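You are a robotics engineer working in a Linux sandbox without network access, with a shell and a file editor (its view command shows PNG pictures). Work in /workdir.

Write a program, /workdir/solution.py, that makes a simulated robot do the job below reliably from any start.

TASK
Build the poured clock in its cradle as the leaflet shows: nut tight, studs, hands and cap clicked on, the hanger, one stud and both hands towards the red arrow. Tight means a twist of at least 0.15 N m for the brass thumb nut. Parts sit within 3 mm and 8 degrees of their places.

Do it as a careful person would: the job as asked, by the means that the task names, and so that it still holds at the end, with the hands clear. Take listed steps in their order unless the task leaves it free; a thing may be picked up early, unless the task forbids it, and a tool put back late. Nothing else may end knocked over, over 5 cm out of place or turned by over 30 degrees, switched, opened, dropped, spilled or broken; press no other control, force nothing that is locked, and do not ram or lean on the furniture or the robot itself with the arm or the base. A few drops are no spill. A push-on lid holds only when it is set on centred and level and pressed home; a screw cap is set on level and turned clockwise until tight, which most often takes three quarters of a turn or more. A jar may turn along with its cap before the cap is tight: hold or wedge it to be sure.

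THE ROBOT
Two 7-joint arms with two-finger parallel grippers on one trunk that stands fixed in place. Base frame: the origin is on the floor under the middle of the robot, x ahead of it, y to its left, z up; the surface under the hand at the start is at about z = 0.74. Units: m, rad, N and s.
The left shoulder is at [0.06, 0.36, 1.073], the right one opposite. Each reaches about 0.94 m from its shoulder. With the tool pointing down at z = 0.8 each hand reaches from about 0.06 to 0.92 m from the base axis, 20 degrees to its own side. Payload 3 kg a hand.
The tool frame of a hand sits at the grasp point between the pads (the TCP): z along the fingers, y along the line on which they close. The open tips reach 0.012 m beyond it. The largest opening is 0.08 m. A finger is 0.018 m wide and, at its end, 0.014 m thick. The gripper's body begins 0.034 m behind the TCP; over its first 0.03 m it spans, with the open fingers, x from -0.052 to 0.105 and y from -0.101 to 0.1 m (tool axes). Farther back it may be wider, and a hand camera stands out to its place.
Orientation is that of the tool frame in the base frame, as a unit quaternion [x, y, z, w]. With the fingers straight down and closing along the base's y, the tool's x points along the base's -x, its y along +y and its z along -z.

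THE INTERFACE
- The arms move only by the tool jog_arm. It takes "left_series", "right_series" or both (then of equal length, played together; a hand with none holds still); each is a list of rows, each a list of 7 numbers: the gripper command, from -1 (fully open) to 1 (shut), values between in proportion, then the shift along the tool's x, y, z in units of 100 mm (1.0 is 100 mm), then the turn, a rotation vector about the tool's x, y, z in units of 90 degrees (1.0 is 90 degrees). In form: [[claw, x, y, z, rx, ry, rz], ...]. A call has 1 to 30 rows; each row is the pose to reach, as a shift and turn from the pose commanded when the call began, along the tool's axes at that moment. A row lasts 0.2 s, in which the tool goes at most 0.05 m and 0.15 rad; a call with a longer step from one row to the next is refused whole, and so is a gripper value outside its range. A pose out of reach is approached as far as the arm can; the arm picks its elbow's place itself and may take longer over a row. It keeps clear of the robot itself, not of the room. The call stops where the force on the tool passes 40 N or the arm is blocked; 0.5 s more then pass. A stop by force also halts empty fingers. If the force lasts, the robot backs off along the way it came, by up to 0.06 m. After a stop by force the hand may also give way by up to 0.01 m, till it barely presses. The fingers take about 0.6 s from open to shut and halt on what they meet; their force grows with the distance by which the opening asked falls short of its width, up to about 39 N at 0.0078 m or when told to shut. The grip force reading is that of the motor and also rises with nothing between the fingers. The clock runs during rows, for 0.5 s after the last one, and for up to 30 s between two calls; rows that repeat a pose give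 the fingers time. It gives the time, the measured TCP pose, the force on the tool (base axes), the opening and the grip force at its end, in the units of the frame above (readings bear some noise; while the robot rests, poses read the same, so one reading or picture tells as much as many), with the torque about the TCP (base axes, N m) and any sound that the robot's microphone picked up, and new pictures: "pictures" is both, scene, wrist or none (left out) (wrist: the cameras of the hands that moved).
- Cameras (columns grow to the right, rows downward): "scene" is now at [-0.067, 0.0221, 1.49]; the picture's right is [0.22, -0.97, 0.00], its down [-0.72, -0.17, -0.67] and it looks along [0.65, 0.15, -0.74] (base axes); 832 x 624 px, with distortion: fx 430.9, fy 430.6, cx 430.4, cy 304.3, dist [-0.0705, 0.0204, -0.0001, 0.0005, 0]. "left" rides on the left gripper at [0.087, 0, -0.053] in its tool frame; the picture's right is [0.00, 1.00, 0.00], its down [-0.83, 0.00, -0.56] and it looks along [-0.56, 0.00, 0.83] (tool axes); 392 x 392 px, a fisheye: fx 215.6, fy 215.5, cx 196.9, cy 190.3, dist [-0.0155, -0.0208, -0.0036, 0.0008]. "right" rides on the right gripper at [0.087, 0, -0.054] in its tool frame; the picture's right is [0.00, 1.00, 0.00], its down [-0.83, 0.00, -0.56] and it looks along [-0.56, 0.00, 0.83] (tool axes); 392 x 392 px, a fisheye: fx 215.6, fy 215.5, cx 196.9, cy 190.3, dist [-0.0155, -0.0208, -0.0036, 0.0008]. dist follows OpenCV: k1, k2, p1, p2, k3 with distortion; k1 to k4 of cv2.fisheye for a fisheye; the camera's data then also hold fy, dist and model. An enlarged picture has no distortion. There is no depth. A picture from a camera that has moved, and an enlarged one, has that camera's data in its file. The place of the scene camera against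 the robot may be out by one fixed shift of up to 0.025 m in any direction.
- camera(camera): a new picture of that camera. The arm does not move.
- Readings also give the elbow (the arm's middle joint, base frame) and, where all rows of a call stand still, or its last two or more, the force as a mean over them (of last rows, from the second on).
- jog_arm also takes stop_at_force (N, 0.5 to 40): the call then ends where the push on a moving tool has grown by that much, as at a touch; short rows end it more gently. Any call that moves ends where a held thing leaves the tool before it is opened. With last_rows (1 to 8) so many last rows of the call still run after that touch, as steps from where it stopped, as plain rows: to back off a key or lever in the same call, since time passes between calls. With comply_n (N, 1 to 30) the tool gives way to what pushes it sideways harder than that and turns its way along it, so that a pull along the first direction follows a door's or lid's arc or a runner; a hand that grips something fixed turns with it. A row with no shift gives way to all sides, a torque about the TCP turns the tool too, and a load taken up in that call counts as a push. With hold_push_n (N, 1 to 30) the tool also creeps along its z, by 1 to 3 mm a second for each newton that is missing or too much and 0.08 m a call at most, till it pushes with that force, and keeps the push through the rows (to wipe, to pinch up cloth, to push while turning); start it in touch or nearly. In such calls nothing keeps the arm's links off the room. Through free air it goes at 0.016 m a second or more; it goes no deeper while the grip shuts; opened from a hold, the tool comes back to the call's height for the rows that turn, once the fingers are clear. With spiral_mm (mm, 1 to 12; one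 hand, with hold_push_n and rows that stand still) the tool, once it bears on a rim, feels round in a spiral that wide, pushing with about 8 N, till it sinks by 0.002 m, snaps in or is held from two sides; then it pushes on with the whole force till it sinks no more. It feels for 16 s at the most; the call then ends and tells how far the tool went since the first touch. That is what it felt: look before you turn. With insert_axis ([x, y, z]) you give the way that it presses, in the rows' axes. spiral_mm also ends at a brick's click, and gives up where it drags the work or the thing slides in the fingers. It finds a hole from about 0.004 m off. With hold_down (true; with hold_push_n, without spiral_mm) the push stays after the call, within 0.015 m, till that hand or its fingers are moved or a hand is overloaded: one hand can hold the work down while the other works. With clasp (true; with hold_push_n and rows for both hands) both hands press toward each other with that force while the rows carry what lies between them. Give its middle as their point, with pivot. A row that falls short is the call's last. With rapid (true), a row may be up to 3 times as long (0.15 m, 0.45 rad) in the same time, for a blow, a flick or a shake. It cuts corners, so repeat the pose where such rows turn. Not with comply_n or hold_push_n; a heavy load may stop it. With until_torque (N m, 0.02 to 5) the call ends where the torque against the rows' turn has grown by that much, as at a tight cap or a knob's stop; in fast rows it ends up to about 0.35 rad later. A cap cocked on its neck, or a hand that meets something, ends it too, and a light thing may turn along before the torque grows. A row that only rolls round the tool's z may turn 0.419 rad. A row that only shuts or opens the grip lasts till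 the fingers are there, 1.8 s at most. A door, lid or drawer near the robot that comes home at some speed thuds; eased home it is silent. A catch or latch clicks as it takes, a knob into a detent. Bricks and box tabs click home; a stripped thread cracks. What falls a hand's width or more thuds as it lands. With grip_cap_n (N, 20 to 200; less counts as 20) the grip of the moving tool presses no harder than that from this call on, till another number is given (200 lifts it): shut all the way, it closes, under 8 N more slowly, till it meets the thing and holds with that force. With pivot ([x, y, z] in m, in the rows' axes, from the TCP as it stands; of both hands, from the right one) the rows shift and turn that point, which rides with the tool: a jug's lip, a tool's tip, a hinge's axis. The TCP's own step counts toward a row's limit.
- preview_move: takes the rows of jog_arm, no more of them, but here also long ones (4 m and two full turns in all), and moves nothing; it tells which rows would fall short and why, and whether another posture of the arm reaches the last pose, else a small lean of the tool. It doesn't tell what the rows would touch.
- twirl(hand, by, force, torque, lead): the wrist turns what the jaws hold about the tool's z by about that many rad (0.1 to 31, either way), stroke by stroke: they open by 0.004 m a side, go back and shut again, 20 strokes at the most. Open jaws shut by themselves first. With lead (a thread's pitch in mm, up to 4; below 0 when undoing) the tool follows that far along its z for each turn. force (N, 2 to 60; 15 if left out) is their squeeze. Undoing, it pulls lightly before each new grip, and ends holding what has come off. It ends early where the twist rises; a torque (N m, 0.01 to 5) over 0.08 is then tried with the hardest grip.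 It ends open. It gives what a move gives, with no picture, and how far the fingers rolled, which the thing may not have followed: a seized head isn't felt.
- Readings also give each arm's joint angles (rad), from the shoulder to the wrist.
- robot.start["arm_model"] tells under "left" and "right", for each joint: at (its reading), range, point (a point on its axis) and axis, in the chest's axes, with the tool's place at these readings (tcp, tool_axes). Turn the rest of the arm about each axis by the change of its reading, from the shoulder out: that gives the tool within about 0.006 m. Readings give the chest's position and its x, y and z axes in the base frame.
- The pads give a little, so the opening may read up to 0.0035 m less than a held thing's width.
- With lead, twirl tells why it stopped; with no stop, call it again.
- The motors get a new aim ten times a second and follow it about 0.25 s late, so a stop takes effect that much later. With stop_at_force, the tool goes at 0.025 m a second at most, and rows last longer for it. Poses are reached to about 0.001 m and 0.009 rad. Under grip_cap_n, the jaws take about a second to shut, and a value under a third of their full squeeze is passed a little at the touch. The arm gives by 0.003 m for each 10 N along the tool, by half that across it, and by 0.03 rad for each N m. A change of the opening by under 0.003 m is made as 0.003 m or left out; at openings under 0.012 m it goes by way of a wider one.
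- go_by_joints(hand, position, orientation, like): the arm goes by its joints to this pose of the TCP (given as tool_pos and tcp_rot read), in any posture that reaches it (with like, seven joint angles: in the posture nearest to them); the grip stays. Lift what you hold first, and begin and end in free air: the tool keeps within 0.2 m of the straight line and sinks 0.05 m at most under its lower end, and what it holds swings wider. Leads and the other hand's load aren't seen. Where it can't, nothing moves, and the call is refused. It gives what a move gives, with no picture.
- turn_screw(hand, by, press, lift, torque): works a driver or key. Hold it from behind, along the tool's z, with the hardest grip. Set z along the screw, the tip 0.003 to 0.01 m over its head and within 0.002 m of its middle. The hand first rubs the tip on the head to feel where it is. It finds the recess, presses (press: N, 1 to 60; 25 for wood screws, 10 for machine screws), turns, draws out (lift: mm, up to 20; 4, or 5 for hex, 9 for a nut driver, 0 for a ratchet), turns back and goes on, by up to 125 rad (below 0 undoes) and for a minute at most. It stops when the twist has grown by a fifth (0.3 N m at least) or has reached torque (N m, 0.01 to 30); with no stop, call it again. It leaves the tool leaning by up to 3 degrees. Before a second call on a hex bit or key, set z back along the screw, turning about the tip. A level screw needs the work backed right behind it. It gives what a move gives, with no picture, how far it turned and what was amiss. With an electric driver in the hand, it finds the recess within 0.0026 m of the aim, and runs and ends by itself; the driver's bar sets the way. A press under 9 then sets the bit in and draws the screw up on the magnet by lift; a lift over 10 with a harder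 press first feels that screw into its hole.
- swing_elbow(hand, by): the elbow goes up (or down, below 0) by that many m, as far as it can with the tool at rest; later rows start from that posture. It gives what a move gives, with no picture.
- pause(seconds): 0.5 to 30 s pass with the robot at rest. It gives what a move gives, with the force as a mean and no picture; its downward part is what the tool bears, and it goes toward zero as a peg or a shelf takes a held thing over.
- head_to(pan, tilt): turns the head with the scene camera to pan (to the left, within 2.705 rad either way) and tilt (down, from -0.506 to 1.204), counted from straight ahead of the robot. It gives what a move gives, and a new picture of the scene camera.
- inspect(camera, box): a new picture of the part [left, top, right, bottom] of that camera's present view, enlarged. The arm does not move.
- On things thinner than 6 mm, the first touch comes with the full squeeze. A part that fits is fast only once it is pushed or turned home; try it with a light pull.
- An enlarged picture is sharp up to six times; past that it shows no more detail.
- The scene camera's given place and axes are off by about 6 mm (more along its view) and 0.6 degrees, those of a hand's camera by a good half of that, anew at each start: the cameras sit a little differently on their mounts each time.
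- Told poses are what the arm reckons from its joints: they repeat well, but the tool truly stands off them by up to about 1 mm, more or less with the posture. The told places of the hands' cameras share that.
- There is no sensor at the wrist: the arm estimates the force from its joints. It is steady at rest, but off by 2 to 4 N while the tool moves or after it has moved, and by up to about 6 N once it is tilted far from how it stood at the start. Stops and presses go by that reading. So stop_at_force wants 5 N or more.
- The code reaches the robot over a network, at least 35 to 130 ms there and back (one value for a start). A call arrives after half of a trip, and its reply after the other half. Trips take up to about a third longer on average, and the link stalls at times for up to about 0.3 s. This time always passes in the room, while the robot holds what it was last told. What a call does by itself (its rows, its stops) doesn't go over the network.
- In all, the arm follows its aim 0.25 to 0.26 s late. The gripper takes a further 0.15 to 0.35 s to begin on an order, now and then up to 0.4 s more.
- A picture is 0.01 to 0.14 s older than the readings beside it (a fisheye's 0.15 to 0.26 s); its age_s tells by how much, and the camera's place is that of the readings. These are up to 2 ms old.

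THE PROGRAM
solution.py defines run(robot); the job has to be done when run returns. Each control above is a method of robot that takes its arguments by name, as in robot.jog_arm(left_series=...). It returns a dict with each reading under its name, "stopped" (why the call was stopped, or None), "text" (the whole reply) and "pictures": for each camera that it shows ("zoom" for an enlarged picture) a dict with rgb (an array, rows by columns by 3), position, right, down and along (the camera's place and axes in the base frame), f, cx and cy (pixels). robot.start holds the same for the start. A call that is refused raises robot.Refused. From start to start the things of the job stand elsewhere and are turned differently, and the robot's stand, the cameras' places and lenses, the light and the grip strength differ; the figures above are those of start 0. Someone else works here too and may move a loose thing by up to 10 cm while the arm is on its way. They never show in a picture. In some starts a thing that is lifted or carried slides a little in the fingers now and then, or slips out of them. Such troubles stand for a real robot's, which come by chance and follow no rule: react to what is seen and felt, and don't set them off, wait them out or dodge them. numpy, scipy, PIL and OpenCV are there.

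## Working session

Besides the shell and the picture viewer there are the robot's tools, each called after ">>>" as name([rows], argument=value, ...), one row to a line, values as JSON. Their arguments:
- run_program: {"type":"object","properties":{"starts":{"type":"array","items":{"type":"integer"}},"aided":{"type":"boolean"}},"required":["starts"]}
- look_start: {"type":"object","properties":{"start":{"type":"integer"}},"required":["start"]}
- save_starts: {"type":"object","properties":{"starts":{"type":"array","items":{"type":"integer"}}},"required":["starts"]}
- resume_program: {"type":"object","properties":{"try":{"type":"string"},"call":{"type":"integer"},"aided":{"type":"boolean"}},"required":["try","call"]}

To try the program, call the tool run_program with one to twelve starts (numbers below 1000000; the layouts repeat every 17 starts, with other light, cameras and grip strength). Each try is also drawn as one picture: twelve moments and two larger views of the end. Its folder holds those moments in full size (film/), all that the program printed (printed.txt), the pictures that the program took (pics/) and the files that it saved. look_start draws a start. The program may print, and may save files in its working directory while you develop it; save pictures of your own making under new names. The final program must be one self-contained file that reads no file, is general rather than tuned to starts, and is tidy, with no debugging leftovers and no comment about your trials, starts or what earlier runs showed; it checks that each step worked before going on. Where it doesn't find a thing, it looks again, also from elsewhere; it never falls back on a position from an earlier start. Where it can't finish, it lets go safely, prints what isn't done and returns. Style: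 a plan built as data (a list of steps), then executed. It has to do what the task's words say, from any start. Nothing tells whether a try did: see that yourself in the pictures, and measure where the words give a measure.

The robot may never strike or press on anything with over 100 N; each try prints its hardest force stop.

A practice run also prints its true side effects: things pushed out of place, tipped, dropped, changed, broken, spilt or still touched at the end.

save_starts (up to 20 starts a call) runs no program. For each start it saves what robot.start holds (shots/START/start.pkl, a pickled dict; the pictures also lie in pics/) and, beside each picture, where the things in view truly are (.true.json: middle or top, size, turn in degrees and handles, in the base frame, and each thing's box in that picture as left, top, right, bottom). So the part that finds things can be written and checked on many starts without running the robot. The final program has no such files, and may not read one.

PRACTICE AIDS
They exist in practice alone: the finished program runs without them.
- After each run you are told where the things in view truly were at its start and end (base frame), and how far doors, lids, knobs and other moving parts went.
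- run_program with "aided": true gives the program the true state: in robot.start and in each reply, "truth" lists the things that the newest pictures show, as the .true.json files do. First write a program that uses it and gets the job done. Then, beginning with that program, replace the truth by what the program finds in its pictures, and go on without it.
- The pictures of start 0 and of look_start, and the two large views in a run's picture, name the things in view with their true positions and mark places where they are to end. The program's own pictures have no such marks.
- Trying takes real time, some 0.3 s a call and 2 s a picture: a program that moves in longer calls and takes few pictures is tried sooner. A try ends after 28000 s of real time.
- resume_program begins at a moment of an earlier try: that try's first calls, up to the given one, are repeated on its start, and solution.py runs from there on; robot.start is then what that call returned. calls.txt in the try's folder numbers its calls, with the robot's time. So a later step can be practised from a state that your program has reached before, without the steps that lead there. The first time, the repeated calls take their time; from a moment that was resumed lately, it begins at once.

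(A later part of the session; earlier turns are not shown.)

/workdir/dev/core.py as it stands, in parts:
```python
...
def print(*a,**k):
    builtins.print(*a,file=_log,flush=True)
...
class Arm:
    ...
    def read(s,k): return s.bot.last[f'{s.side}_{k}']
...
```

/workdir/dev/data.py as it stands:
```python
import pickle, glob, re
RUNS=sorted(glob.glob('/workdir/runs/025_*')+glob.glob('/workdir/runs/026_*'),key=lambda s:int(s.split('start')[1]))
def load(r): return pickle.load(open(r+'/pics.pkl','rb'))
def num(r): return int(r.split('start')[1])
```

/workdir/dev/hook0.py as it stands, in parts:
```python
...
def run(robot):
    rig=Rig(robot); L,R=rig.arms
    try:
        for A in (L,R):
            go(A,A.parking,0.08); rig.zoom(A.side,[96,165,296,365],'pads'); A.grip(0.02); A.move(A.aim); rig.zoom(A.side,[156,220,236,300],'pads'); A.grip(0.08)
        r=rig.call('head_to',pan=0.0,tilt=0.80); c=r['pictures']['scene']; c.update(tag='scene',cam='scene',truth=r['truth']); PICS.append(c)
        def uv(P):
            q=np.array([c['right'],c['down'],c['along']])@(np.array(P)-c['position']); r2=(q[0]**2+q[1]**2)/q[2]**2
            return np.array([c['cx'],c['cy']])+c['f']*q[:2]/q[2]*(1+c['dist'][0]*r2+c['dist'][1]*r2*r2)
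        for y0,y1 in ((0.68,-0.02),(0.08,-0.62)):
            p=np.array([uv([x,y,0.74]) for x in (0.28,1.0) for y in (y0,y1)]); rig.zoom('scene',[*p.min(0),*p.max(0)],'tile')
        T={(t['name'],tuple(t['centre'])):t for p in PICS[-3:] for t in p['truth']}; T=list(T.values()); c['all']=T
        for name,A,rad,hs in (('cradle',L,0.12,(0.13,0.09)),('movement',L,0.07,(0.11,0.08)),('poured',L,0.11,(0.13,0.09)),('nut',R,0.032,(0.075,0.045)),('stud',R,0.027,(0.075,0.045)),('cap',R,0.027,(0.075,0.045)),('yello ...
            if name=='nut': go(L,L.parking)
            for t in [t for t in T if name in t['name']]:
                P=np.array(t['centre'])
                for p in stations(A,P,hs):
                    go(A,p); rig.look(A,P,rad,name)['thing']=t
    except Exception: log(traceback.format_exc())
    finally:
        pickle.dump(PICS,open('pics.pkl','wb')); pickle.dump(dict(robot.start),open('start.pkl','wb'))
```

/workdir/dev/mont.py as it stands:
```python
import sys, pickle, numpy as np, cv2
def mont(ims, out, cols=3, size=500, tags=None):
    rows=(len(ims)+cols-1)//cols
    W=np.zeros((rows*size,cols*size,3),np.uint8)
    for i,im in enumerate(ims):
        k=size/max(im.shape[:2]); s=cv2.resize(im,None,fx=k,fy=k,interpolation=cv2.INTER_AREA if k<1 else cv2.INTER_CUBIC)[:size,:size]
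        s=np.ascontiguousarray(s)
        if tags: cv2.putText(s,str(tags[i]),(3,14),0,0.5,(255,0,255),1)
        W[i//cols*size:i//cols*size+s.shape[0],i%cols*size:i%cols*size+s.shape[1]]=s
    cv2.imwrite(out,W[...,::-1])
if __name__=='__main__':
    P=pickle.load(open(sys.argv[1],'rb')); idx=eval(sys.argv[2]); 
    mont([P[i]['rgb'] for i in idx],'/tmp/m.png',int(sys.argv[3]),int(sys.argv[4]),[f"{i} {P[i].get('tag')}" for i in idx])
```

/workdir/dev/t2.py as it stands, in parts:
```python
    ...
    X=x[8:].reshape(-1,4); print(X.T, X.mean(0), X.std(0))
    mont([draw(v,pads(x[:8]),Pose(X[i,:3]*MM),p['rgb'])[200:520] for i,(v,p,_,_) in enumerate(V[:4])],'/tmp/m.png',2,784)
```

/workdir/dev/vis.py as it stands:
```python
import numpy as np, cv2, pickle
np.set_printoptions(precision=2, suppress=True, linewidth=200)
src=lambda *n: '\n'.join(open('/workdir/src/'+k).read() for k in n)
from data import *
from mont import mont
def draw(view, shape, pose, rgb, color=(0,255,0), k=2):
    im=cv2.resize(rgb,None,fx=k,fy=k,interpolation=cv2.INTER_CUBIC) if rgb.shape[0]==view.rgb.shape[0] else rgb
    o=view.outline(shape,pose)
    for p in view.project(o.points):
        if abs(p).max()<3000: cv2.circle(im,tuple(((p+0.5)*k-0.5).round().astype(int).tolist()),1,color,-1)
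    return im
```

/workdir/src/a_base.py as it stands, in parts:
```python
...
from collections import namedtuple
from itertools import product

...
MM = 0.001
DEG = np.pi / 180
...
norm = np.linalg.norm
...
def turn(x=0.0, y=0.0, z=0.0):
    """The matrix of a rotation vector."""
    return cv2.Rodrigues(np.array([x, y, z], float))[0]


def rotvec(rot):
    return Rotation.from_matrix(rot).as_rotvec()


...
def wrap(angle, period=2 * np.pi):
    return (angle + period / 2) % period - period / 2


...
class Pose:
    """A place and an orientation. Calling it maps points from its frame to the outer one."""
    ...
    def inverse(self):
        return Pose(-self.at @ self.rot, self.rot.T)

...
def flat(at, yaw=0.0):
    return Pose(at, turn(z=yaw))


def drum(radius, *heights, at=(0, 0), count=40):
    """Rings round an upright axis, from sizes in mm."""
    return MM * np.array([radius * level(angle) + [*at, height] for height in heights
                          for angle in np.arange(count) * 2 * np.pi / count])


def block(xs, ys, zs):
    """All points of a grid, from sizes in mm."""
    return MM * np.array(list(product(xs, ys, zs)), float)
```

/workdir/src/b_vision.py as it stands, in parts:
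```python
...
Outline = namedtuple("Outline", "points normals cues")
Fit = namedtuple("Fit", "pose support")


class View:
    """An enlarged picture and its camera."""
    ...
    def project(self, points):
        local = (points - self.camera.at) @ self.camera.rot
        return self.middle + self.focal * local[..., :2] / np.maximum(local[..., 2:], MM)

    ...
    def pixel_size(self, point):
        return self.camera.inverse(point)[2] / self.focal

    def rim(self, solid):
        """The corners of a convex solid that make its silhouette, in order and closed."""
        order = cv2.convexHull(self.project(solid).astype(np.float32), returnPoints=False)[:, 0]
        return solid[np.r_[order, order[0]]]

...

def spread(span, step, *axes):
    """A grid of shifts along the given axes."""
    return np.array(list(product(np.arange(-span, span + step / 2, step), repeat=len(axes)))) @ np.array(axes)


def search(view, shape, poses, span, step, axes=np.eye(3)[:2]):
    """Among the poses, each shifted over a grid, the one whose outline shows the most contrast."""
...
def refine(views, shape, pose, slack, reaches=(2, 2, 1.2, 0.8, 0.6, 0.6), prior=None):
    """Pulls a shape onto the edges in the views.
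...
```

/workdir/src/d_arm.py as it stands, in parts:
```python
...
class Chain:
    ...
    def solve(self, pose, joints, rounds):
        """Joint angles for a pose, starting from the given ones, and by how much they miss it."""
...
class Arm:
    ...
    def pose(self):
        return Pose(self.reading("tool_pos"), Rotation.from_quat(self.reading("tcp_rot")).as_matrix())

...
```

```bash
cd /workdir/dev; cat > cal.py <<'EOF'
from vis import *
exec(src('a_base.py','b_vision.py'))
def mounts(r):
    st=pickle.load(open(r+'/start.pkl','rb')); out={}
    for side in ('left','right'):
        tool=Pose(st[side+'_tool_pos'],Rotation.from_quat(st[side+'_tcp_rot']).as_matrix())
        c=st['pictures'][side]; out[side]=tool.inverse@View(c).camera
    return out
def pads(d=(0,0,0)):
    edges=[[(8.3,41.5,9.05),(8.3,46.5,9.05)],[(8.7,48.75,8),(8.7,48.9,-4.5)],[(7.5,48,-6),(-7.5,47.85,-6)],[(-8.6,46,-5.93),(-8.6,42,-5.93)]]
    return [('dark',MM*((np.array(e)+d)*[1,s,1])[::s]) for e in edges for s in (1,-1)]
def views(r,d=(0,0,0)):
    P=load(r); M=mounts(r); C={}
    for k,side in ((0,'left'),(2,'right')):
        v=View(P[k]); v.camera=M[side]; S=pads(d)
        q=search(v,S,[Pose()],0.009,0.001,np.eye(3)); f=refine([v],S,q,(9,9,9,.35,.01,.35)); C[side]=f.pose.inverse
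        assert f.support>0.75,f.support
    for p in P[4:]:
        v=p['view']=View(p)
        if p['cam']!='scene':
            p['tool']=tool=v.camera@M[p['cam']].inverse; v.camera=tool@C[p['cam']]@M[p['cam']]
    return P
def ortho(v,rgb,pose,xs,ys,res):
    X,Y=np.meshgrid(np.arange(*xs,res),np.arange(*ys,res)); pts=pose(np.dstack([X,Y,0*X])*MM)
    return cv2.remap(rgb,v.project(pts).astype(np.float32),None,cv2.INTER_CUBIC)
EOF
cat > t3.py <<'EOF'
from cal import *
P=views(RUNS[6]); ims=[]
def grid(im,xs,ys,res,step):
    for x in range(0-step*30,step*30,step):
        u=int(round((x-xs[0])/res)); 
        if 0<=u<im.shape[1]: im[::3,u]=(255,0,255); cv2.putText(im,str(x),(u+2,12),0,0.4,(255,0,0),1)
        u=int(round((x-ys[0])/res)); 
        if 0<=u<im.shape[0]: im[u,::3]=(255,0,255); cv2.putText(im,str(x),(2,u-2),0,0.4,(255,0,0),1)
    return im
for tag,back in (('yellow',18),('white',27)):
    p=[p for p in P if p['tag']==tag][0]; t=p['thing']; pose=flat(t['centre'],(t['yaw']+90)*DEG)@Pose([-back*MM,0,0.002])
    ims.append(grid(ortho(p['view'],p['rgb'],pose,(-20,70),(-15,15),0.1),(-20,70),(-15,15),0.1,5))
p=[p for p in P if p['tag']=='movement'][0]; t=p['thing']; pose=flat([*t['centre'][:2],0.752],(t['yaw']+90)*DEG)@Pose([-9*MM,0,0])
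p=[p for p in views(RUNS[3]) if p['tag']=='movement'][0]; t=p['thing']; pose=flat([*t['centre'][:2],0.751],(t['yaw']+90)*DEG)@Pose([-9*MM,0,0])
ims.append(grid(ortho(p['view'],p['rgb'],pose,(-35,55),(-15,15),0.1),(-35,55),(-15,15),0.1,5))
a=np.vstack(ims)
p=[p for p in P if p['tag']=='cradle'][0]; t=p['thing']; pose=flat([*t['centre'][:2],0.758],(t['yaw']+90)*DEG)@Pose([-15*MM,0,0])
b=grid(ortho(p['view'],p['rgb'],pose,(-110,160),(-135,135),0.3),(-110,160),(-135,135),0.3,20)
cv2.imwrite('/tmp/m.png',np.hstack([a,b[:900]])[...,::-1])
EOF
python3 t3.py
```

```text
(no output)
```

View /tmp/m.png

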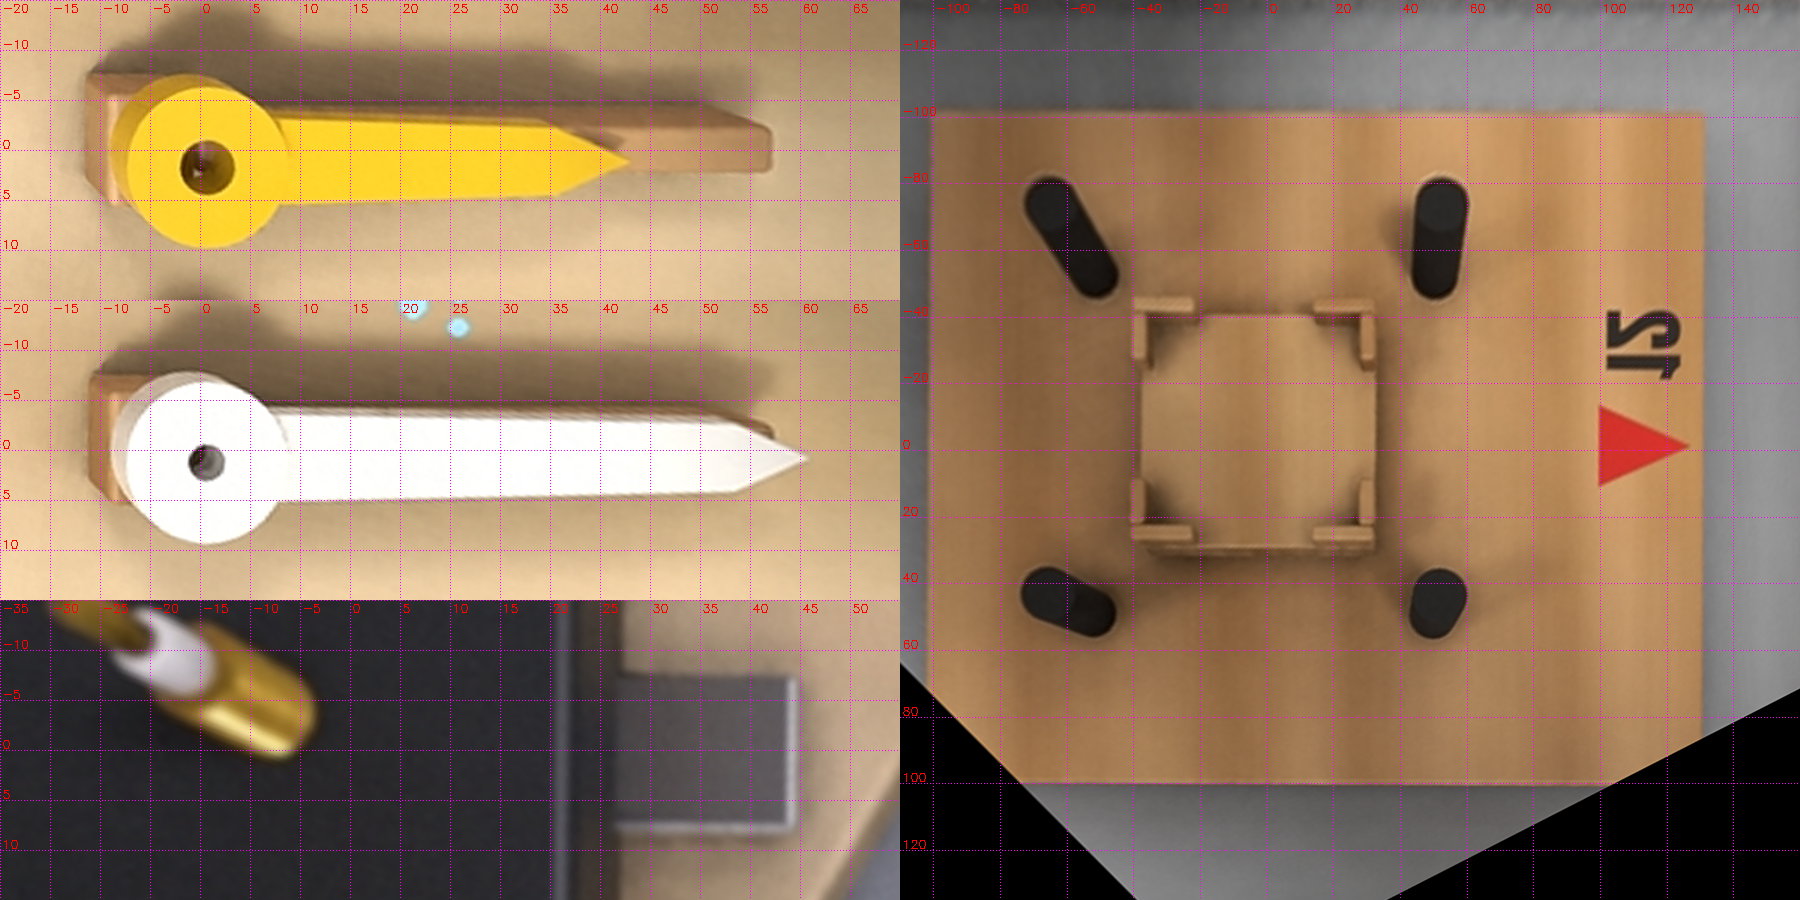

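```bash
cd /workdir/dev; cat > t4.py <<'EOF'
from cal import *
import sys,time
def hand(cue,length):
    blade=MM*np.array([(x,s*w,z) for x,w in ((4,4.3),(length-8,3.6),(length,0)) for s in (-1,1) for z in (2.5,4)])
    return [(cue,blade),(cue,drum(8,0,4))]
SH={'stud':[('brass',np.vstack([drum(2,0,-4),drum(1.2,-5.5)])),('brass',np.vstack([drum(6.5,0,7.6),drum(5.6,8.5)]))],
 'cap':[('red',np.vstack([drum(6.5,0,8.2),drum(5.7,9)]))],'nut':[('brass',drum(11.35,0,9))],
 'yellow':hand('brass',42.5),'white':hand('white',60.3),
 'movement':[('dark',block([-28,28],[-28,28],[0,16])),(None,block([28,46],[-8,8],[0,2])),('brass',drum(4,16,31)),(None,drum(2.5,31,37)),('brass',drum(1.5,37,48))],
 'poured':[('blue',drum(85,0,6,count=90))],
 'cradle':[('dark',drum(6.5,18,46,at=(x,y))) for x in (-51,51) for y in (-51,51)]}
OFF={'stud':(0,-1.5),'cap':(0,-4.5),'nut':(0,-4.5),'yellow':(-17.5,-2),'white':(-26.5,-2),'movement':(-9,-24),'poured':(0,-3),'cradle':(-15,-23)}
if __name__=='__main__':
  E={k:[] for k in SH}; ims=[]; tags=[]
  d=eval(sys.argv[1])
  for r in RUNS:
    P=views(r,d)
    for a,b in zip(P[7::2],P[8::2]):
        t=a['thing']; k=a['tag']
        if t['tilt']>0 or (k=='cradle' and num(r) in(11,24)): continue
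        o=OFF[k]; T=flat(t['centre'],(t['yaw']+90)*DEG)@Pose([o[0]*MM,0,o[1]*MM])
        V=[a['view'],b['view']]
        f=refine(V,SH[k],T,(9,9,9,.3,.3,9),(3,3,2,1.2,.8,.6))
        e=(f.pose.at-T.at)*1000; et=a['tool'].rot.T@e
        E[k].append([num(r),*e,*et[:2],wrap(f.pose.yaw-T.yaw)/DEG,f.support])
        if num(r)==int(sys.argv[2]) and k not in tags: ims.append(draw(b['view'],SH[k],f.pose,b['rgb'])); tags.append(k)
  for k,e in E.items():
    e=np.array(e); print(k,len(e),'mean',e.mean(0)[1:],'sd',e.std(0)[1:],'min sup',e[:,-1].min().round(2))
  e=np.array(E['stud']+E['cap']+E['nut']); 
  for n in sorted(set(e[:,0])): print(n,e[e[:,0]==n].mean(0)[1:4],e[e[:,0]==n].std(0)[1:4])
  mont(ims,'/tmp/m.png',4,500,tags)
EOF
time python3 t4.py "(0,0,0)" 19
```

```text
stud 49 mean [ 0.9   0.12  0.38 -0.92 -0.02 -0.55  0.84] sd [0.57 0.5  0.65 0.59 0.47 2.48 0.08] min sup 0.53
cap 14 mean [ 0.98 -0.03  0.57 -0.98 -0.15  1.42  0.87] sd [0.65 0.74 0.78 0.68 0.69 2.08 0.1 ] min sup 0.61
nut 10 mean [ 1.29  0.1   0.35 -1.26 -0.29 -0.53  0.83] sd [0.63 0.43 0.5  0.62 0.44 2.41 0.02] min sup 0.79
yellow 14 mean [ 1.01  0.12 -0.5  -1.   -0.14 -0.42  0.68] sd [0.36 0.58 0.46 0.41 0.56 0.37 0.05] min sup 0.55
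white 14 mean [ 0.37  0.06 -0.   -0.39  0.   -0.18  0.73] sd [0.42 0.45 0.72 0.42 0.45 0.3  0.07] min sup 0.64
movement 9 mean [ 2.14 -0.24 -3.37 -2.2   0.12  0.07  0.68] sd [0.8  0.68 0.43 0.81 0.47 0.3  0.06] min sup 0.55
poured 14 mean [ 0.88  0.2   0.6  -0.91  0.22  0.42  0.92] sd [0.61 0.58 0.32 0.6  0.54 0.48 0.02] min sup 0.88
cradle 12 mean [ 2.25 -1.   -1.39 -2.45  0.1  -0.04  0.78] sd [0.82 0.65 0.64 0.62 0.86 0.37 0.04] min sup 0.69
0.0 [0.74 0.17 0.82] [0.38 0.22 0.55]
11.0 [ 1.04  0.38 -0.1 ] [0.24 0.11 0.31]
18.0 [ 0.22 -0.51  0.11] [0.57 0.29 0.44]
19.0 [0.83 0.05 0.34] [0.92 0.34 1.08]
20.0 [0.98 0.   0.06] [0.65 0.35 0.83]
21.0 [1.23 0.16 0.13] [0.54 0.25 0.31]
22.0 [ 0.93  1.2  -0.09] [0.39 0.41 0.26]
23.0 [1.5  0.61 0.69] [0.3  0.1  0.33]
24.0 [ 1.11  0.4  -0.08] [0.52 0.22 0.41]
25.0 [1.67 0.18 1.52] [0.35 0.35 0.14]
26.0 [ 1.2  -0.88  0.84] [0.74 0.38 0.48]
27.0 [ 0.84 -0.    0.23] [0.26 0.08 0.4 ]
29.0 [0.52 0.04 0.71] [0.29 0.16 0.39]
32.0 [ 0.81 -0.55  0.65] [0.36 0.06 0.26]
real	0m2.396s
user	0m2.421s
sys	0m0.183s
```

View /tmp/m.png

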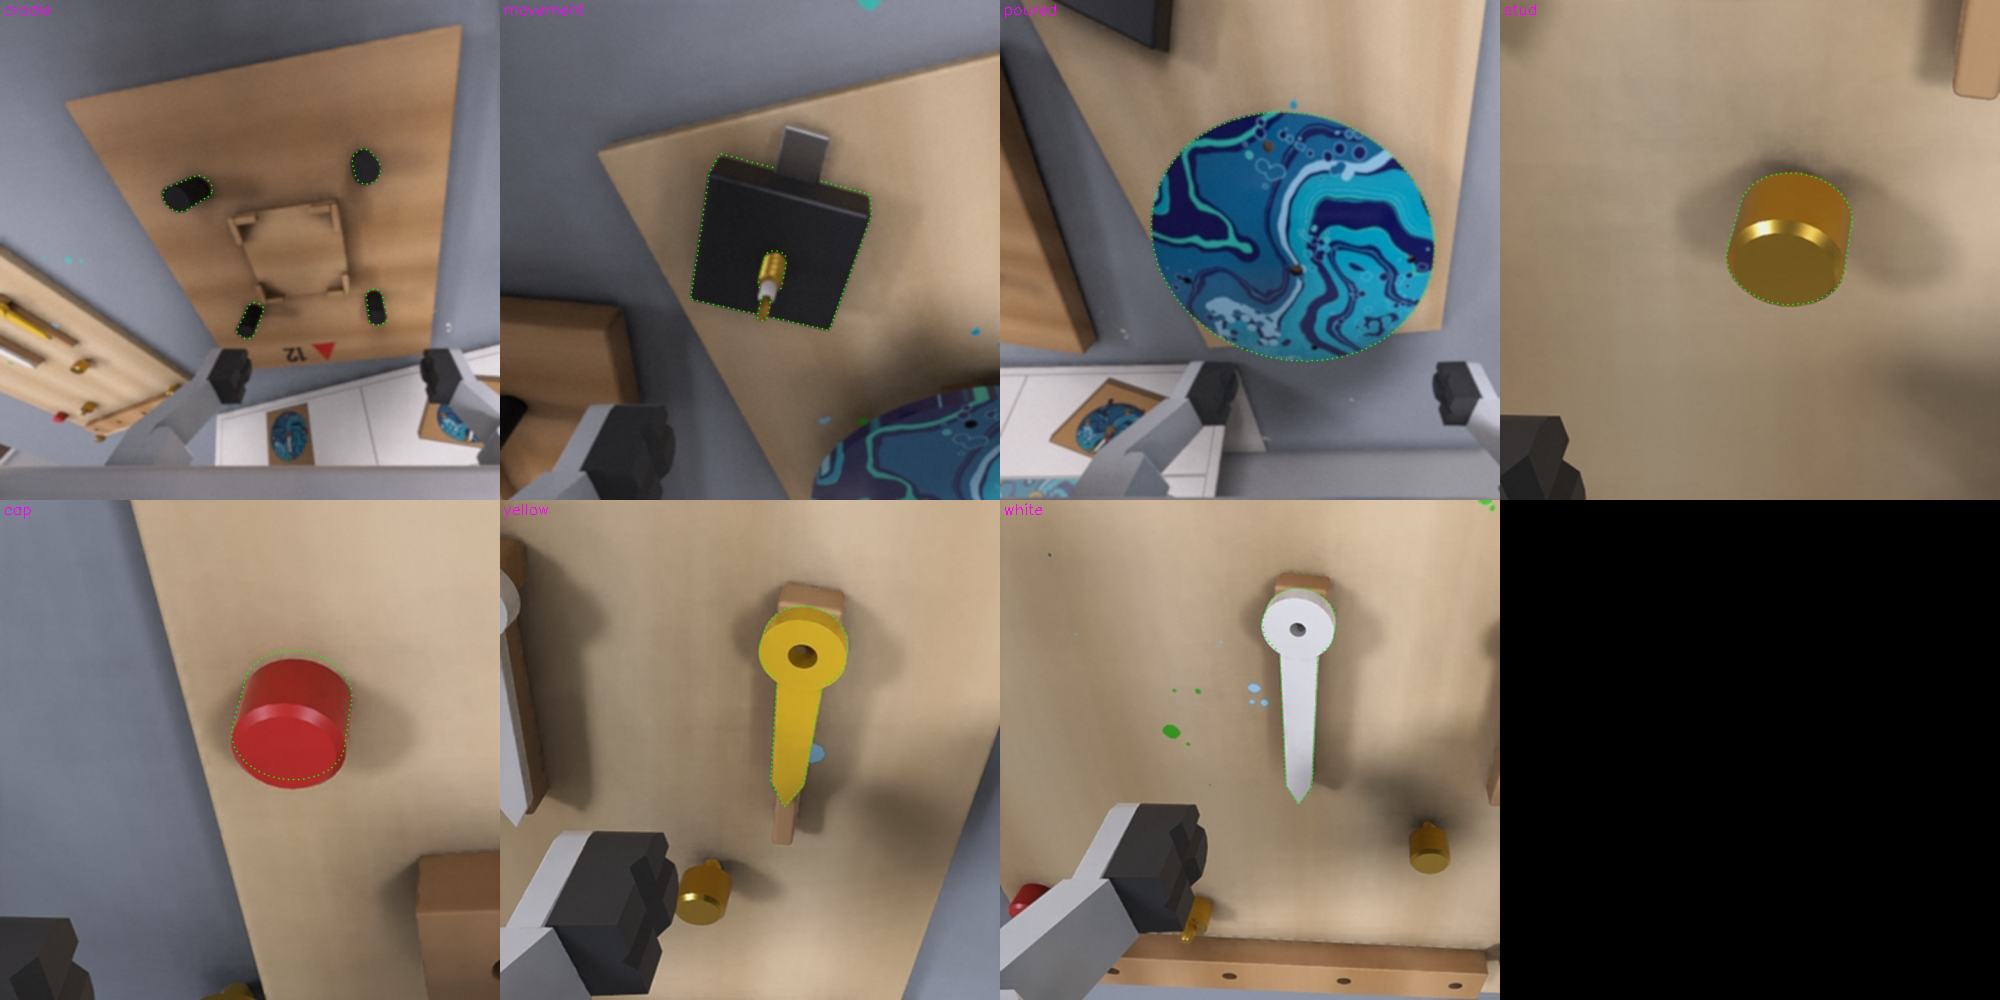

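```bash
cd /workdir/dev; cat > t5.py <<'EOF'
from t4 import *
d=(1.0,0,0.4)
for r in RUNS[:9]:
    P=views(r,d); print(num(r))
    for a,b in zip(P[7::2],P[8::2]):
        t=a['thing']; k=a['tag']
        if t['tilt']>0 or k not in('stud','cap','nut'): continue
        o=OFF[k]; T=flat(t['centre'],(t['yaw']+90)*DEG)@Pose([o[0]*MM,0,o[1]*MM]); out=[]
        for p in (a,b):
            v=p['view']; f=refine([v],SH[k],T,(9,9,9,.1,.1,.1),(3,3,2,1.2,.8,.6))
            ray=T.at-v.camera.at; ray/=norm(ray); rt=v.camera.rot[:,0]-ray*(ray@v.camera.rot[:,0]); rt/=norm(rt)
            e=(f.pose.at-T.at)*1000; out.append(np.array([e@rt,e@np.cross(ray,rt),e@ray,f.support]))
        print('  ',k[:3],out[0],out[1],'diff',(out[1]-out[0])[:3],a['age_s'],'lean',round(np.degrees(np.arccos(-b['tool'].rot[2,2]))))
EOF
python3 t5.py; grep -h right ../runs/026_start19/log.txt | cut -c1-150 | tail -12
```

```text
0
   stu [ 0.21 -0.02 -1.83  0.89] [ 0.16  0.33 -0.93  0.9 ] diff [-0.05  0.35  0.89] 0.195 lean 0
right [ 0.8057 -0.3049  0.831 ] [0.1 0.2 0. ] 0.661 [0.082, 0.922, -0.01, 1.281, 0.007, 0.941, -0.04]
right [ 0.8003 -0.2551  0.801 ] [-0.3 -0.1 -0.4] 0.663 [0.145, 0.974, -0.005, 1.269, 0.002, 0.901, 0.03]
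right [ 0.8218 -0.1721  0.831 ] [ 0.  -0.1 -0.5] 0.698 [0.225, 1.098, 0.031, 0.958, -0.035, 1.087, -0.017]
right [ 0.8082 -0.1239  0.801 ] [0.1 0.3 0.1] 0.7 [0.286, 1.154, 0.037, 0.934, -0.04, 1.058, 0.049]
right [ 0.8531 -0.3811  0.822 ] [-0.1  0.1  0. ] 0.691 [-0.014, 1.08, -0.023, 1.035, 0.031, 0.944, -0.051]
right [ 0.8529 -0.3311  0.792 ] [ 0.2 -0.1 -0.5] 0.694 [0.049, 1.141, -0.021, 1.004, 0.024, 0.916, 0.017]
right [ 0.8067 -0.365   0.828 ] [-0.4 -0.2 -0.2] 0.66 [0.007, 0.923, -0.021, 1.286, 0.024, 0.935, -0.047]
right [ 0.8053 -0.315   0.798 ] [0.4 0.3 0.1] 0.662 [0.07, 0.979, -0.014, 1.267, 0.019, 0.899, 0.024]
right [ 0.6817 -0.2131  0.834 ] [ 0.  -0.1 -0.5] 0.552 [0.185, 0.597, 0.049, 1.869, -0.047, 0.675, -0.007]
right [ 0.6683 -0.1649  0.804 ] [0.1 0.1 0. ] 0.554 [0.258, 0.656, 0.054, 1.857, -0.059, 0.628, 0.08]
right [ 0.6934 -0.2726  0.834 ] [ 0.3 -0.1 -0.1] 0.552 [0.119, 0.597, 0.019, 1.864, -0.016, 0.679, -0.033]
right [ 0.6846 -0.2234  0.804 ] [-0.1 -0.   0.5] 0.555 [0.19, 0.658, 0.026, 1.854, -0.026, 0.63, 0.052]/workdir/dev/t5.py:13: RuntimeWarning: invalid value encountered in arccos
  print('  ',k[:3],out[0],out[1],'diff',(out[1]-out[0])[:3],a['age_s'],'lean',round(np.degrees(np.arccos(-b['tool'].rot[2,2]))))
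Traceback (most recent call last):
  File "/workdir/dev/t5.py", line 13, in <module>
    print('  ',k[:3],out[0],out[1],'diff',(out[1]-out[0])[:3],a['age_s'],'lean',round(np.degrees(np.arccos(-b['tool'].rot[2,2]))))
                                                                                ~~~~~^^^^^^^^^^^^^^^^^^^^^^^^^^^^^^^^^^^^^^^^^^^^
ValueError: cannot convert float NaN to integer
```

```bash
cd /workdir/dev; sed -i "s/np.arccos(-b\['tool'\].rot\[2,2\])/np.arccos(min(1,-b['tool'].rot[2,2]))/; s/RUNS\[:9\]/RUNS[:7]/" t5.py; python3 t5.py
```

```text
0
   stu [ 0.21 -0.02 -1.83  0.89] [ 0.16  0.33 -0.93  0.9 ] diff [-0.05  0.35  0.89] 0.195 lean 0
   stu [ 0.38  0.05 -1.03  0.92] [-0.08  0.08 -1.46  0.91] diff [-0.46  0.04 -0.43] 0.181 lean 0
   stu [-0.15  0.02 -0.99  0.9 ] [ 0.07 -0.29 -1.6   0.89] diff [ 0.21 -0.31 -0.61] 0.173 lean 1
   stu [-0.13  0.1  -1.37  0.91] [-0.02 -0.12 -1.52  0.91] diff [ 0.1  -0.23 -0.15] 0.174 lean 0
   cap [-0.02 -0.11  1.13  0.94] [-0.66  0.08  0.89  0.94] diff [-0.65  0.2  -0.24] 0.167 lean 0
11
   stu [ 0.09 -0.26  0.13  0.91] [ 0.03 -0.35 -1.17  0.85] diff [-0.06 -0.09 -1.3 ] 0.197 lean 0
   stu [ 0.23 -0.05  0.77  0.91] [ 0.13 -0.58  0.07  0.92] diff [-0.11 -0.53 -0.69] 0.177 lean 0
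   stu [ 0.33 -0.17 -0.44  0.91] [ 0.58 -0.67 -1.37  0.87] diff [ 0.25 -0.51 -0.93] 0.168 lean 0
   cap [ 0.34 -0.15  2.25  0.93] [ 0.48 -0.04  1.52  0.93] diff [ 0.15  0.11 -0.74] 0.169 lean 0
18
   nut [-0.62 -0.81  1.31  0.81] [-0.63 -0.82  0.76  0.9 ] diff [-0.01 -0.01 -0.54] 0.174 lean 0
   stu [-0.08 -1.21 -0.32  0.92] [-0.42 -1.09 -0.73  0.9 ] diff [-0.34  0.12 -0.41] 0.203 lean 0
   stu [-0.42 -1.06 -0.11  0.84] [-0.56 -1.34 -1.21  0.86] diff [-0.14 -0.28 -1.1 ] 0.188 lean 0
   stu [-0.68 -0.37  0.26  0.9 ] [-0.55 -0.56 -1.04  0.82] diff [ 0.12 -0.19 -1.3 ] 0.204 lean 0
   cap [-0.67 -0.63  0.83  0.94] [-1.27 -0.99  0.69  0.94] diff [-0.6  -0.36 -0.13] 0.203 lean 2
19
   stu [ 0.12  0.23 -0.3   0.92] [ 0.34  0.23 -0.45  0.9 ] diff [ 0.22 -0.01 -0.14] 0.234 lean 1
   stu [-0.   -0.27 -1.08  0.91] [-0.31 -0.47 -1.28  0.88] diff [-0.3  -0.2  -0.19] 0.227 lean 0
   stu [-0.08 -0.21 -2.47  0.87] [-0.65  0.15 -0.89  0.8 ] diff [-0.57  0.36  1.58] 0.225 lean 5
   cap [-0.31 -0.09  1.39  0.94] [0.4  0.72 1.4  0.94] diff [0.72 0.8  0.01] 0.245 lean 0
20
   nut [ 0.17 -0.51  1.15  0.87] [ 0.1  -0.21  0.41  0.91] diff [-0.07  0.31 -0.74] 0.19 lean 0
   stu [ 0.23 -0.6  -2.24  0.86] [ 0.21 -0.25 -2.68  0.75] diff [-0.03  0.35 -0.44] 0.177 lean 0
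   stu [-0.26 -0.16 -0.26  0.88] [ 0.32 -0.96 -0.87  0.92] diff [ 0.57 -0.8  -0.61] 0.198 lean 0
   stu [-0.4   0.38 -0.3   0.9 ] [-0.21 -0.23 -1.67  0.87] diff [ 0.19 -0.61 -1.38] 0.175 lean 0
   stu [ 0.15 -0.77  0.16  0.89] [ 0.2  -0.06 -1.7   0.85] diff [ 0.05  0.71 -1.86] 0.199 lean 0
   cap [-0.7   0.3   1.62  0.94] [-0.86  0.65  1.85  0.93] diff [-0.16  0.35  0.22] 0.176 lean 1
21
   nut [-0.63  0.91  1.97  0.88] [-0.41  0.57  1.43  0.86] diff [ 0.22 -0.34 -0.55] 0.19 lean 0
   stu [-0.14 -0.19 -0.37  0.92] [ 0.1   0.01 -1.11  0.89] diff [ 0.24  0.2  -0.74] 0.171 lean 0
   stu [-0.13 -0.42 -0.29  0.9 ] [-0.19 -0.25 -0.76  0.86] diff [-0.06  0.17 -0.48] 0.182 lean 0
   stu [-0.16 -0.22 -0.43  0.91] [ 0.07 -0.32 -0.95  0.9 ] diff [ 0.22 -0.11 -0.52] 0.182 lean 0
   stu [-0.17  0.04  0.27  0.91] [ 0.09 -0.14 -0.26  0.9 ] diff [ 0.26 -0.18 -0.53] 0.189 lean 1
   cap [-0.05  0.19  1.73  0.94] [-0.27  0.18  1.43  0.94] diff [-0.22 -0.   -0.3 ] 0.179 lean 0
22
   stu [ 1.01 -0.31 -0.75  0.91] [ 0.83 -0.67 -0.98  0.9 ] diff [-0.18 -0.36 -0.24] 0.187 lean 1
   stu [ 0.32  0.05 -0.5   0.9 ] [ 0.62 -0.1  -1.04  0.85] diff [ 0.29 -0.15 -0.54] 0.198 lean 0
   stu [ 0.88 -0.28 -0.08  0.91] [ 0.91 -0.5  -1.27  0.9 ] diff [ 0.02 -0.21 -1.19] 0.198 lean 0
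   stu [ 1.2  -0.22  0.15  0.9 ] [ 1.6  -0.32 -1.01  0.87] diff [ 0.4  -0.1  -1.15] 0.203 lean 0
   cap [ 1.63 -0.06  0.46  0.94] [ 1.7  -0.39  0.12  0.94] diff [ 0.07 -0.34 -0.34] 0.217 lean 0
```

```bash
cd /workdir/src; python3 - <<'EOF'
s=open('b_vision.py').read()
s=s[:s.index('def spread(')]
s=s.replace('''Fit = namedtuple("Fit", "pose support")
''','''Estimate = namedtuple("Estimate", "pose cov support")  # support: the share of the outline seen on edges
''')
s+='''def guess(pose, shifts, turns):
    """An estimate that may be off by about these shifts (mm) and turns (degrees) along x, y and z."""
    return Estimate(pose, np.diag(np.r_[np.ones(3) * shifts * MM, np.ones(3) * turns * DEG] ** 2), 0.0)


def search(view, shape, estimate):
    """Tries a grid of likely poses. Returns the one with the most contrast and the grid's step in pixels."""
    pose, cov = estimate.pose, estimate.cov[:3, :3]
    slope = view.slopes(pose.at[None])[:, 0].T
    values, vectors = np.linalg.eigh(slope @ cov @ slope.T)
    sigmas = np.sqrt(values)
    step = max(2, sigmas.max() / 9)
    ticks = [np.arange(-count, count + 1) * step / sigma for sigma, count in zip(sigmas, np.ceil(3 * sigmas / step))]
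    grid = np.array(list(product(*ticks)))
    shifts = grid @ (cov @ slope.T @ vectors / sigmas).T
    radius = max(norm(solid[:, :2], axis=1).max() for _, solid in shape) / view.pixel_size(pose.at)
    swing = 2.5 * np.sqrt(estimate.cov[5, 5])
    count = min(6, int(swing * radius / (2 * step)))
    results = []
    for yaw in np.arange(-count, count + 1) * swing / max(count, 1):
        turned = Pose(pose.at, turn(z=yaw) @ pose.rot)
        outline = view.outline(shape, turned, 6)
        contrast = view.contrast(outline, view.project(outline.points[:, None] + shifts), step)
        scores = np.clip(np.nan_to_num(contrast), -0.3, 0.3).sum(0) / (len(contrast) + 1)
        scores *= 1 - 0.015 * (grid ** 2).sum(1)
        results.append((scores.max(), turned + shifts[scores.argmax()]))
    return max(results, key=lambda result: result[0])[1], step


def observe(view, shape, estimate):
    """Improves an estimate by pulling the outline of the shape onto the edges in a view."""
    estimate = estimate._replace(cov=estimate.cov + guess(None, 0.3, 0.05).cov)
    pose, step = search(view, shape, estimate)
    stiffness = np.linalg.inv(estimate.cov)
    first = max(2.5 * step, 2 * MM / view.pixel_size(pose.at))
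    for reach in np.geomspace(first, 4, 7).round().astype(int):
        outline = view.outline(shape, pose)
        offsets, clear, visible = view.edges(outline, reach)
        slopes = (view.slopes(outline.points) * outline.normals).sum(2).T
        slopes = np.hstack([slopes, np.cross(outline.points - pose.at, slopes)])
        weights = clear / (1 + (offsets / (0.4 * reach)) ** 2) ** 2 * 25 / (visible.sum() + 25)
        cov = np.linalg.inv(stiffness + slopes.T @ (weights[:, None] * slopes))
        change = cov @ (slopes.T @ (weights * offsets)
                        + stiffness @ np.r_[estimate.pose.at - pose.at, rotvec(estimate.pose.rot @ pose.rot.T)])
        pose = Pose(pose.at + change[:3], turn(*change[3:]) @ pose.rot)
    return Estimate(pose, cov, (clear / (1 + (offsets / 1.5) ** 4)).sum() / (visible.sum() + 5))


def likeliest(views, shape, guesses):
    """Follows each guess through all views and returns the estimate that explains them best."""
    results = []
    for first in guesses:
        steps = list(accumulate(views, lambda estimate, view: observe(view, shape, estimate), initial=first))[1:]
        moved = steps[-1].pose.at - first.pose.at
        support = np.mean([step.support for step in steps])
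        results.append((support - 0.005 * moved[2] ** 2 / first.cov[2, 2], steps[-1]._replace(support=support)))
    return max(results, key=lambda result: result[0])[1]
'''
s=s.replace('''    def rim(self, solid):''','''    def slopes(self, points):
        """How the pixels of the points change with a shift along x, y and z."""
        return (self.project(points + 1e-5 * np.eye(3)[:, None]) - self.project(points)) / 1e-5

    def rim(self, solid):''')
open('b_vision.py','w').write(s)
s=open('a_base.py').read().replace('from itertools import product','from itertools import accumulate, product'); open('a_base.py','w').write(s)
s=open('../dev/cal.py').read()
s=s.replace("q=search(v,S,[Pose()],0.009,0.001,np.eye(3)); f=refine([v],S,q,(9,9,9,.35,.01,.35)); C[side]=f.pose.inverse","f=observe(v,S,guess(Pose(),4,(0.35,0.01,0.35))); C[side]=f.pose.inverse")
s=s.replace("def views(r,d=(0,0,0))","def views(r,d=(1.0,0,0.3))").replace("assert f.support>0.75,f.support","assert f.support>0.65,f.support; SUP.append(f.support)")
open('../dev/cal.py','w').write(s+'\nSUP=[]\n')
EOF
cd ../dev; cat > t6.py <<'EOF'
from cal import *
import sys,time
def hand(cue,length,r,w0,w1,z0,back):
    blade=MM*np.array([(x,s*w,z) for x,w in ((4,w0),(length-back,w1),(length,0)) for s in (-1,1) for z in (z0,4)])
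    return [(cue,blade),(cue,drum(r,0,4))]
M={'stud':(lambda r,h,c:[('brass',np.vstack([drum(2,0,-4),drum(1.2,-5.5)])),('brass',np.vstack([drum(r,0,h-c),drum(r-c,h)]))],[6.54,8.5,.9]),
 'cap':(lambda r,h,c:[('red',np.vstack([drum(r,0,h-c),drum(r-c,h)]))],[6.43,9,.8]),
 'nut':(lambda r,h,q:[('brass',drum(r,0,h)),('dark',drum(q,h))],[11.25,9,4.1]),
 'yellow':(lambda *a:hand('brass',*a),[42.5,8,4.3,3.6,2.5,8]),'white':(lambda *a:hand('white',*a),[60.3,8,4.3,3.6,2.5,8]),
 'movement':(lambda a,h,c,r,h1,h2,h3:[('dark',np.vstack([block([-a,a],[c-a,a-c],[c,h-c]),block([c-a,a-c],[-a,a],[c,h-c]),block([c-a,a-c],[c-a,a-c],[0,h])])),(None,block([28,46],[-8,8],[0,2])),('brass',drum(r,h,h1)),(None,drum(2.5,h1,h2)),('brass',drum(1.5,h2,h3))],[28,16,1,4,31,37,47.5]),
 'poured':(lambda r,h:[('blue',drum(r,0,h,count=90))],[85,6]),
 'cradle':(lambda a,r,h0,h1:[('dark',drum(r,h0,h1,at=(x,y))) for x in (-a,a) for y in (-a,a)],[50.5,6.5,18,46])}
OFF={'stud':(0,-1.5),'cap':(0,-4.5),'nut':(0,-4.5),'yellow':(-17.5,-2),'white':(-26.5,-2),'movement':(-9,-24),'poured':(0,-3),'cradle':(-15,-23)}
ZS={'stud':(.7455,.7545),'cap':(.74,.749),'nut':(.74,.749),'yellow':(.757,),'white':(.757,),'movement':(.74,.749),'poured':(.779,),'cradle':(.74,)}
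D={k:[] for k in M}
for r in RUNS:
    P=views(r)
    for a,b in zip(P[7::2],P[8::2]):
        t=a['thing']; k=a['tag']
        if t['tilt']>0 or (k=='cradle' and num(r) in(11,24)): continue
        o=OFF[k]; T=flat(t['centre'],(t['yaw']+90)*DEG)@Pose([o[0]*MM,0,o[1]*MM]); T.at[2]=min(ZS[k],key=lambda z:abs(z-T.at[2]))
        D[k].append((T,a,b))
print('pad support',min(SUP),np.mean(SUP))
for k,(f,x) in M.items():
    x=np.array(x,float); items=D[k][:16]
    for it in range(3):
        A=np.eye(len(x))*0.5; B=np.zeros(len(x)); E=[]
        for T,a,b in items:
            for p in (a,b):
                v=p['view']; e=observe(v,f(*x),guess(T,(1,1,.3),(.05,.05,1))); 
                o=v.outline(f(*x),e.pose); off,cl,vis=v.edges(o,4); px=v.project(o.points)
                sl=(v.slopes(o.points)*o.normals).sum(2).T*MM; J=[]
                for i in range(len(x)):
                    o2=v.outline(f(*(x+0.2*np.eye(len(x))[i])),e.pose,0.7); q=v.project(o2.points)
                    j=norm(px[:,None]-q[None],axis=2).argmin(1); J.append(np.clip(((q[j]-px)*o.normals).sum(1)/0.2,-15,15))
                J=np.array(J).T; w=cl/(1+(off/1.6)**2)**2*25/(vis.sum()+25)
                K=np.hstack([J,sl]); H=K.T@(w[:,None]*K); g=K.T@(w*off); n=len(x); Pp=np.diag(1/np.array([.7,.7,.5])**2)
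                H[n:,n:]+=Pp; g[n:]+=Pp@((T.at-e.pose.at)/MM)
                S=H[:n,n:]@np.linalg.inv(H[n:,n:]); A+=H[:n,:n]-S@H[n:,:n]; B+=g[:n]-S@g[n:]
        x+=np.linalg.solve(A,B)
    E=[]
    for T,a,b in D[k]:
        e=likeliest([a['view'],b['view']],f(*x),[guess(T+np.array([.004,-.006,.002]),(6,6,4),(.1,.1,3))]); d=(e.pose.at-T.at)*1000
        E.append([*d,wrap(e.pose.yaw-T.yaw)/DEG,e.support])
    E=np.array(E); print(k,x,'\n   mean',E.mean(0),'sd',E.std(0),'minsup',E[:,-1].min().round(2))
EOF
time python3 t6.py
```

```text
Traceback (most recent call last):
  File "/workdir/dev/t6.py", line 17, in <module>
    P=views(r)
  File "/workdir/dev/cal.py", line 17, in views
    assert f.support>0.65,f.support; SUP.append(f.support)
           ^^^^^^^^^^^^^^
AssertionError: 0.4905220278970573

real	0m0.558s
user	0m0.659s
sys	0m0.087s
```

```bash
cd /workdir/src; python3 - <<'EOF'
s=open('b_vision.py').read()
a=s.index('def search('); b=s.index('def likeliest(')
s=s[:a]+'''def nudged(pose, change):
    return Pose(pose.at + change[:3], turn(*change[3:]) @ pose.rot)


def search(view, shape, estimate):
    """Tries a grid of likely poses. Returns the one with the most contrast and the grid's step in pixels."""
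    pose, root = estimate.pose, np.linalg.cholesky(estimate.cov)
    outline = view.outline(shape, pose, 6)
    _, sigmas, axes = np.linalg.svd(view.slopes(outline, pose) @ root, full_matrices=False)
    sigmas *= np.sqrt(2 / len(outline.points))
    step = 2
    while np.prod(2 * np.round(2.8 * sigmas / step) + 1) > 5000:
        step *= 1.1
    counts = np.round(2.8 * sigmas / step)
    grid = np.array(list(product(*(np.arange(-count, count + 1) for count in counts)))) * step / (sigmas + 1e-9)
    changes = grid @ axes @ root.T
    points = outline.points[:, None] + changes[:, :3] + np.cross(changes[:, 3:], outline.points[:, None] - pose.at)
    scores = np.clip(np.nan_to_num(view.contrast(outline, view.project(points), step)), -0.3, 0.3).sum(0)
    return nudged(pose, changes[(scores * (1 - 0.012 * (grid ** 2).sum(1))).argmax()]), step


def observe(view, shape, estimate):
    """Improves an estimate by pulling the outline of the shape onto the edges in a view."""
    prior = estimate.cov + guess(None, 0.3, 0.05).cov
    pose, step = search(view, shape, estimate._replace(cov=prior))
    stiffness = np.linalg.inv(prior)
    for reach in np.geomspace(max(2.5 * step, 1.5 * MM / view.pixel_size(pose.at)), 4, 7).round().astype(int):
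        outline = view.outline(shape, pose)
        offsets, clear, visible = view.edges(outline, reach)
        slopes = view.slopes(outline, pose)
        weights = clear / (1 + (offsets / (0.4 * reach)) ** 2) ** 2 * 25 / (visible.sum() + 25)
        cov = np.linalg.inv(stiffness + slopes.T @ (weights[:, None] * slopes))
        back = np.r_[estimate.pose.at - pose.at, rotvec(estimate.pose.rot @ pose.rot.T)]
        pose = nudged(pose, cov @ (slopes.T @ (weights * offsets) + stiffness @ back))
    return Estimate(pose, cov, (clear / (1 + (offsets / 1.5) ** 4)).sum() / (visible.sum() + 5))


'''+s[b:]
a=s.index('    def slopes('); b=s.index('    def rim(')
s=s[:a]+'''    def slopes(self, outline, pose):
        """How far each point of an outline moves outward (pixels) with the shifts and turns of the pose."""
        moves = (self.project(outline.points + 1e-5 * np.eye(3)[:, None]) - self.project(outline.points)) / 1e-5
        shifts = (moves * outline.normals).sum(2).T
        return np.hstack([shifts, np.cross(outline.points - pose.at, shifts)])

'''+s[b:]
open('b_vision.py','w').write(s)
EOF
cd ../dev; sed -i 's/sl=(v.slopes(o.points)\*o.normals).sum(2).T\*MM/sl=v.slopes(o,e.pose)[:,:3]*MM/' t6.py; time python3 t6.py
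```

```text
pad support 0.8879236504038485 0.900906244187689
stud [6.38 8.84 0.58] 
   mean [-0.25 -0.01 -0.16 -0.    0.91] sd [0.39 0.51 0.58 0.36 0.03] minsup 0.79
cap [6.46 8.62 0.64] 
   mean [-0.04 -0.19  0.07  0.01  0.93] sd [0.55 0.77 0.39 0.16 0.01] minsup 0.92
nut [11.16  9.2   4.29] 
   mean [-0.04 -0.23 -0.12  0.09  0.87] sd [0.57 0.44 0.45 0.22 0.03] minsup 0.81
yellow [42.72  8.24  4.59  3.44  1.83  7.74] 
   mean [-0.05 -0.11 -0.2  -0.45  0.88] sd [0.29 0.6  0.4  0.32 0.01] minsup 0.86
white [60.84  8.25  4.48  3.47  0.82  8.11] 
   mean [-0.51 -0.09 -0.1  -0.2   0.92] sd [0.33 0.46 0.48 0.28 0.01] minsup 0.91
movement [27.7  15.59  1.18  4.72 29.37 38.32 46.93] 
   mean [-0.21  0.12 -0.17  0.11  0.9 ] sd [0.68 0.4  0.45 0.29 0.03] minsup 0.86
poured [85.06  6.13] 
   mean [-0.04  0.15  0.05  0.11  0.95] sd [0.61 0.5  0.32 0.16 0.01] minsup 0.93
cradle [50.02  6.68 21.3  45.5 ] 
   mean [-0.02  0.05  0.04 -0.05  0.94] sd [0.79 0.52 0.49 0.36 0.  ] minsup 0.93
real	0m19.096s
user	0m18.373s
sys	0m1.111s
```

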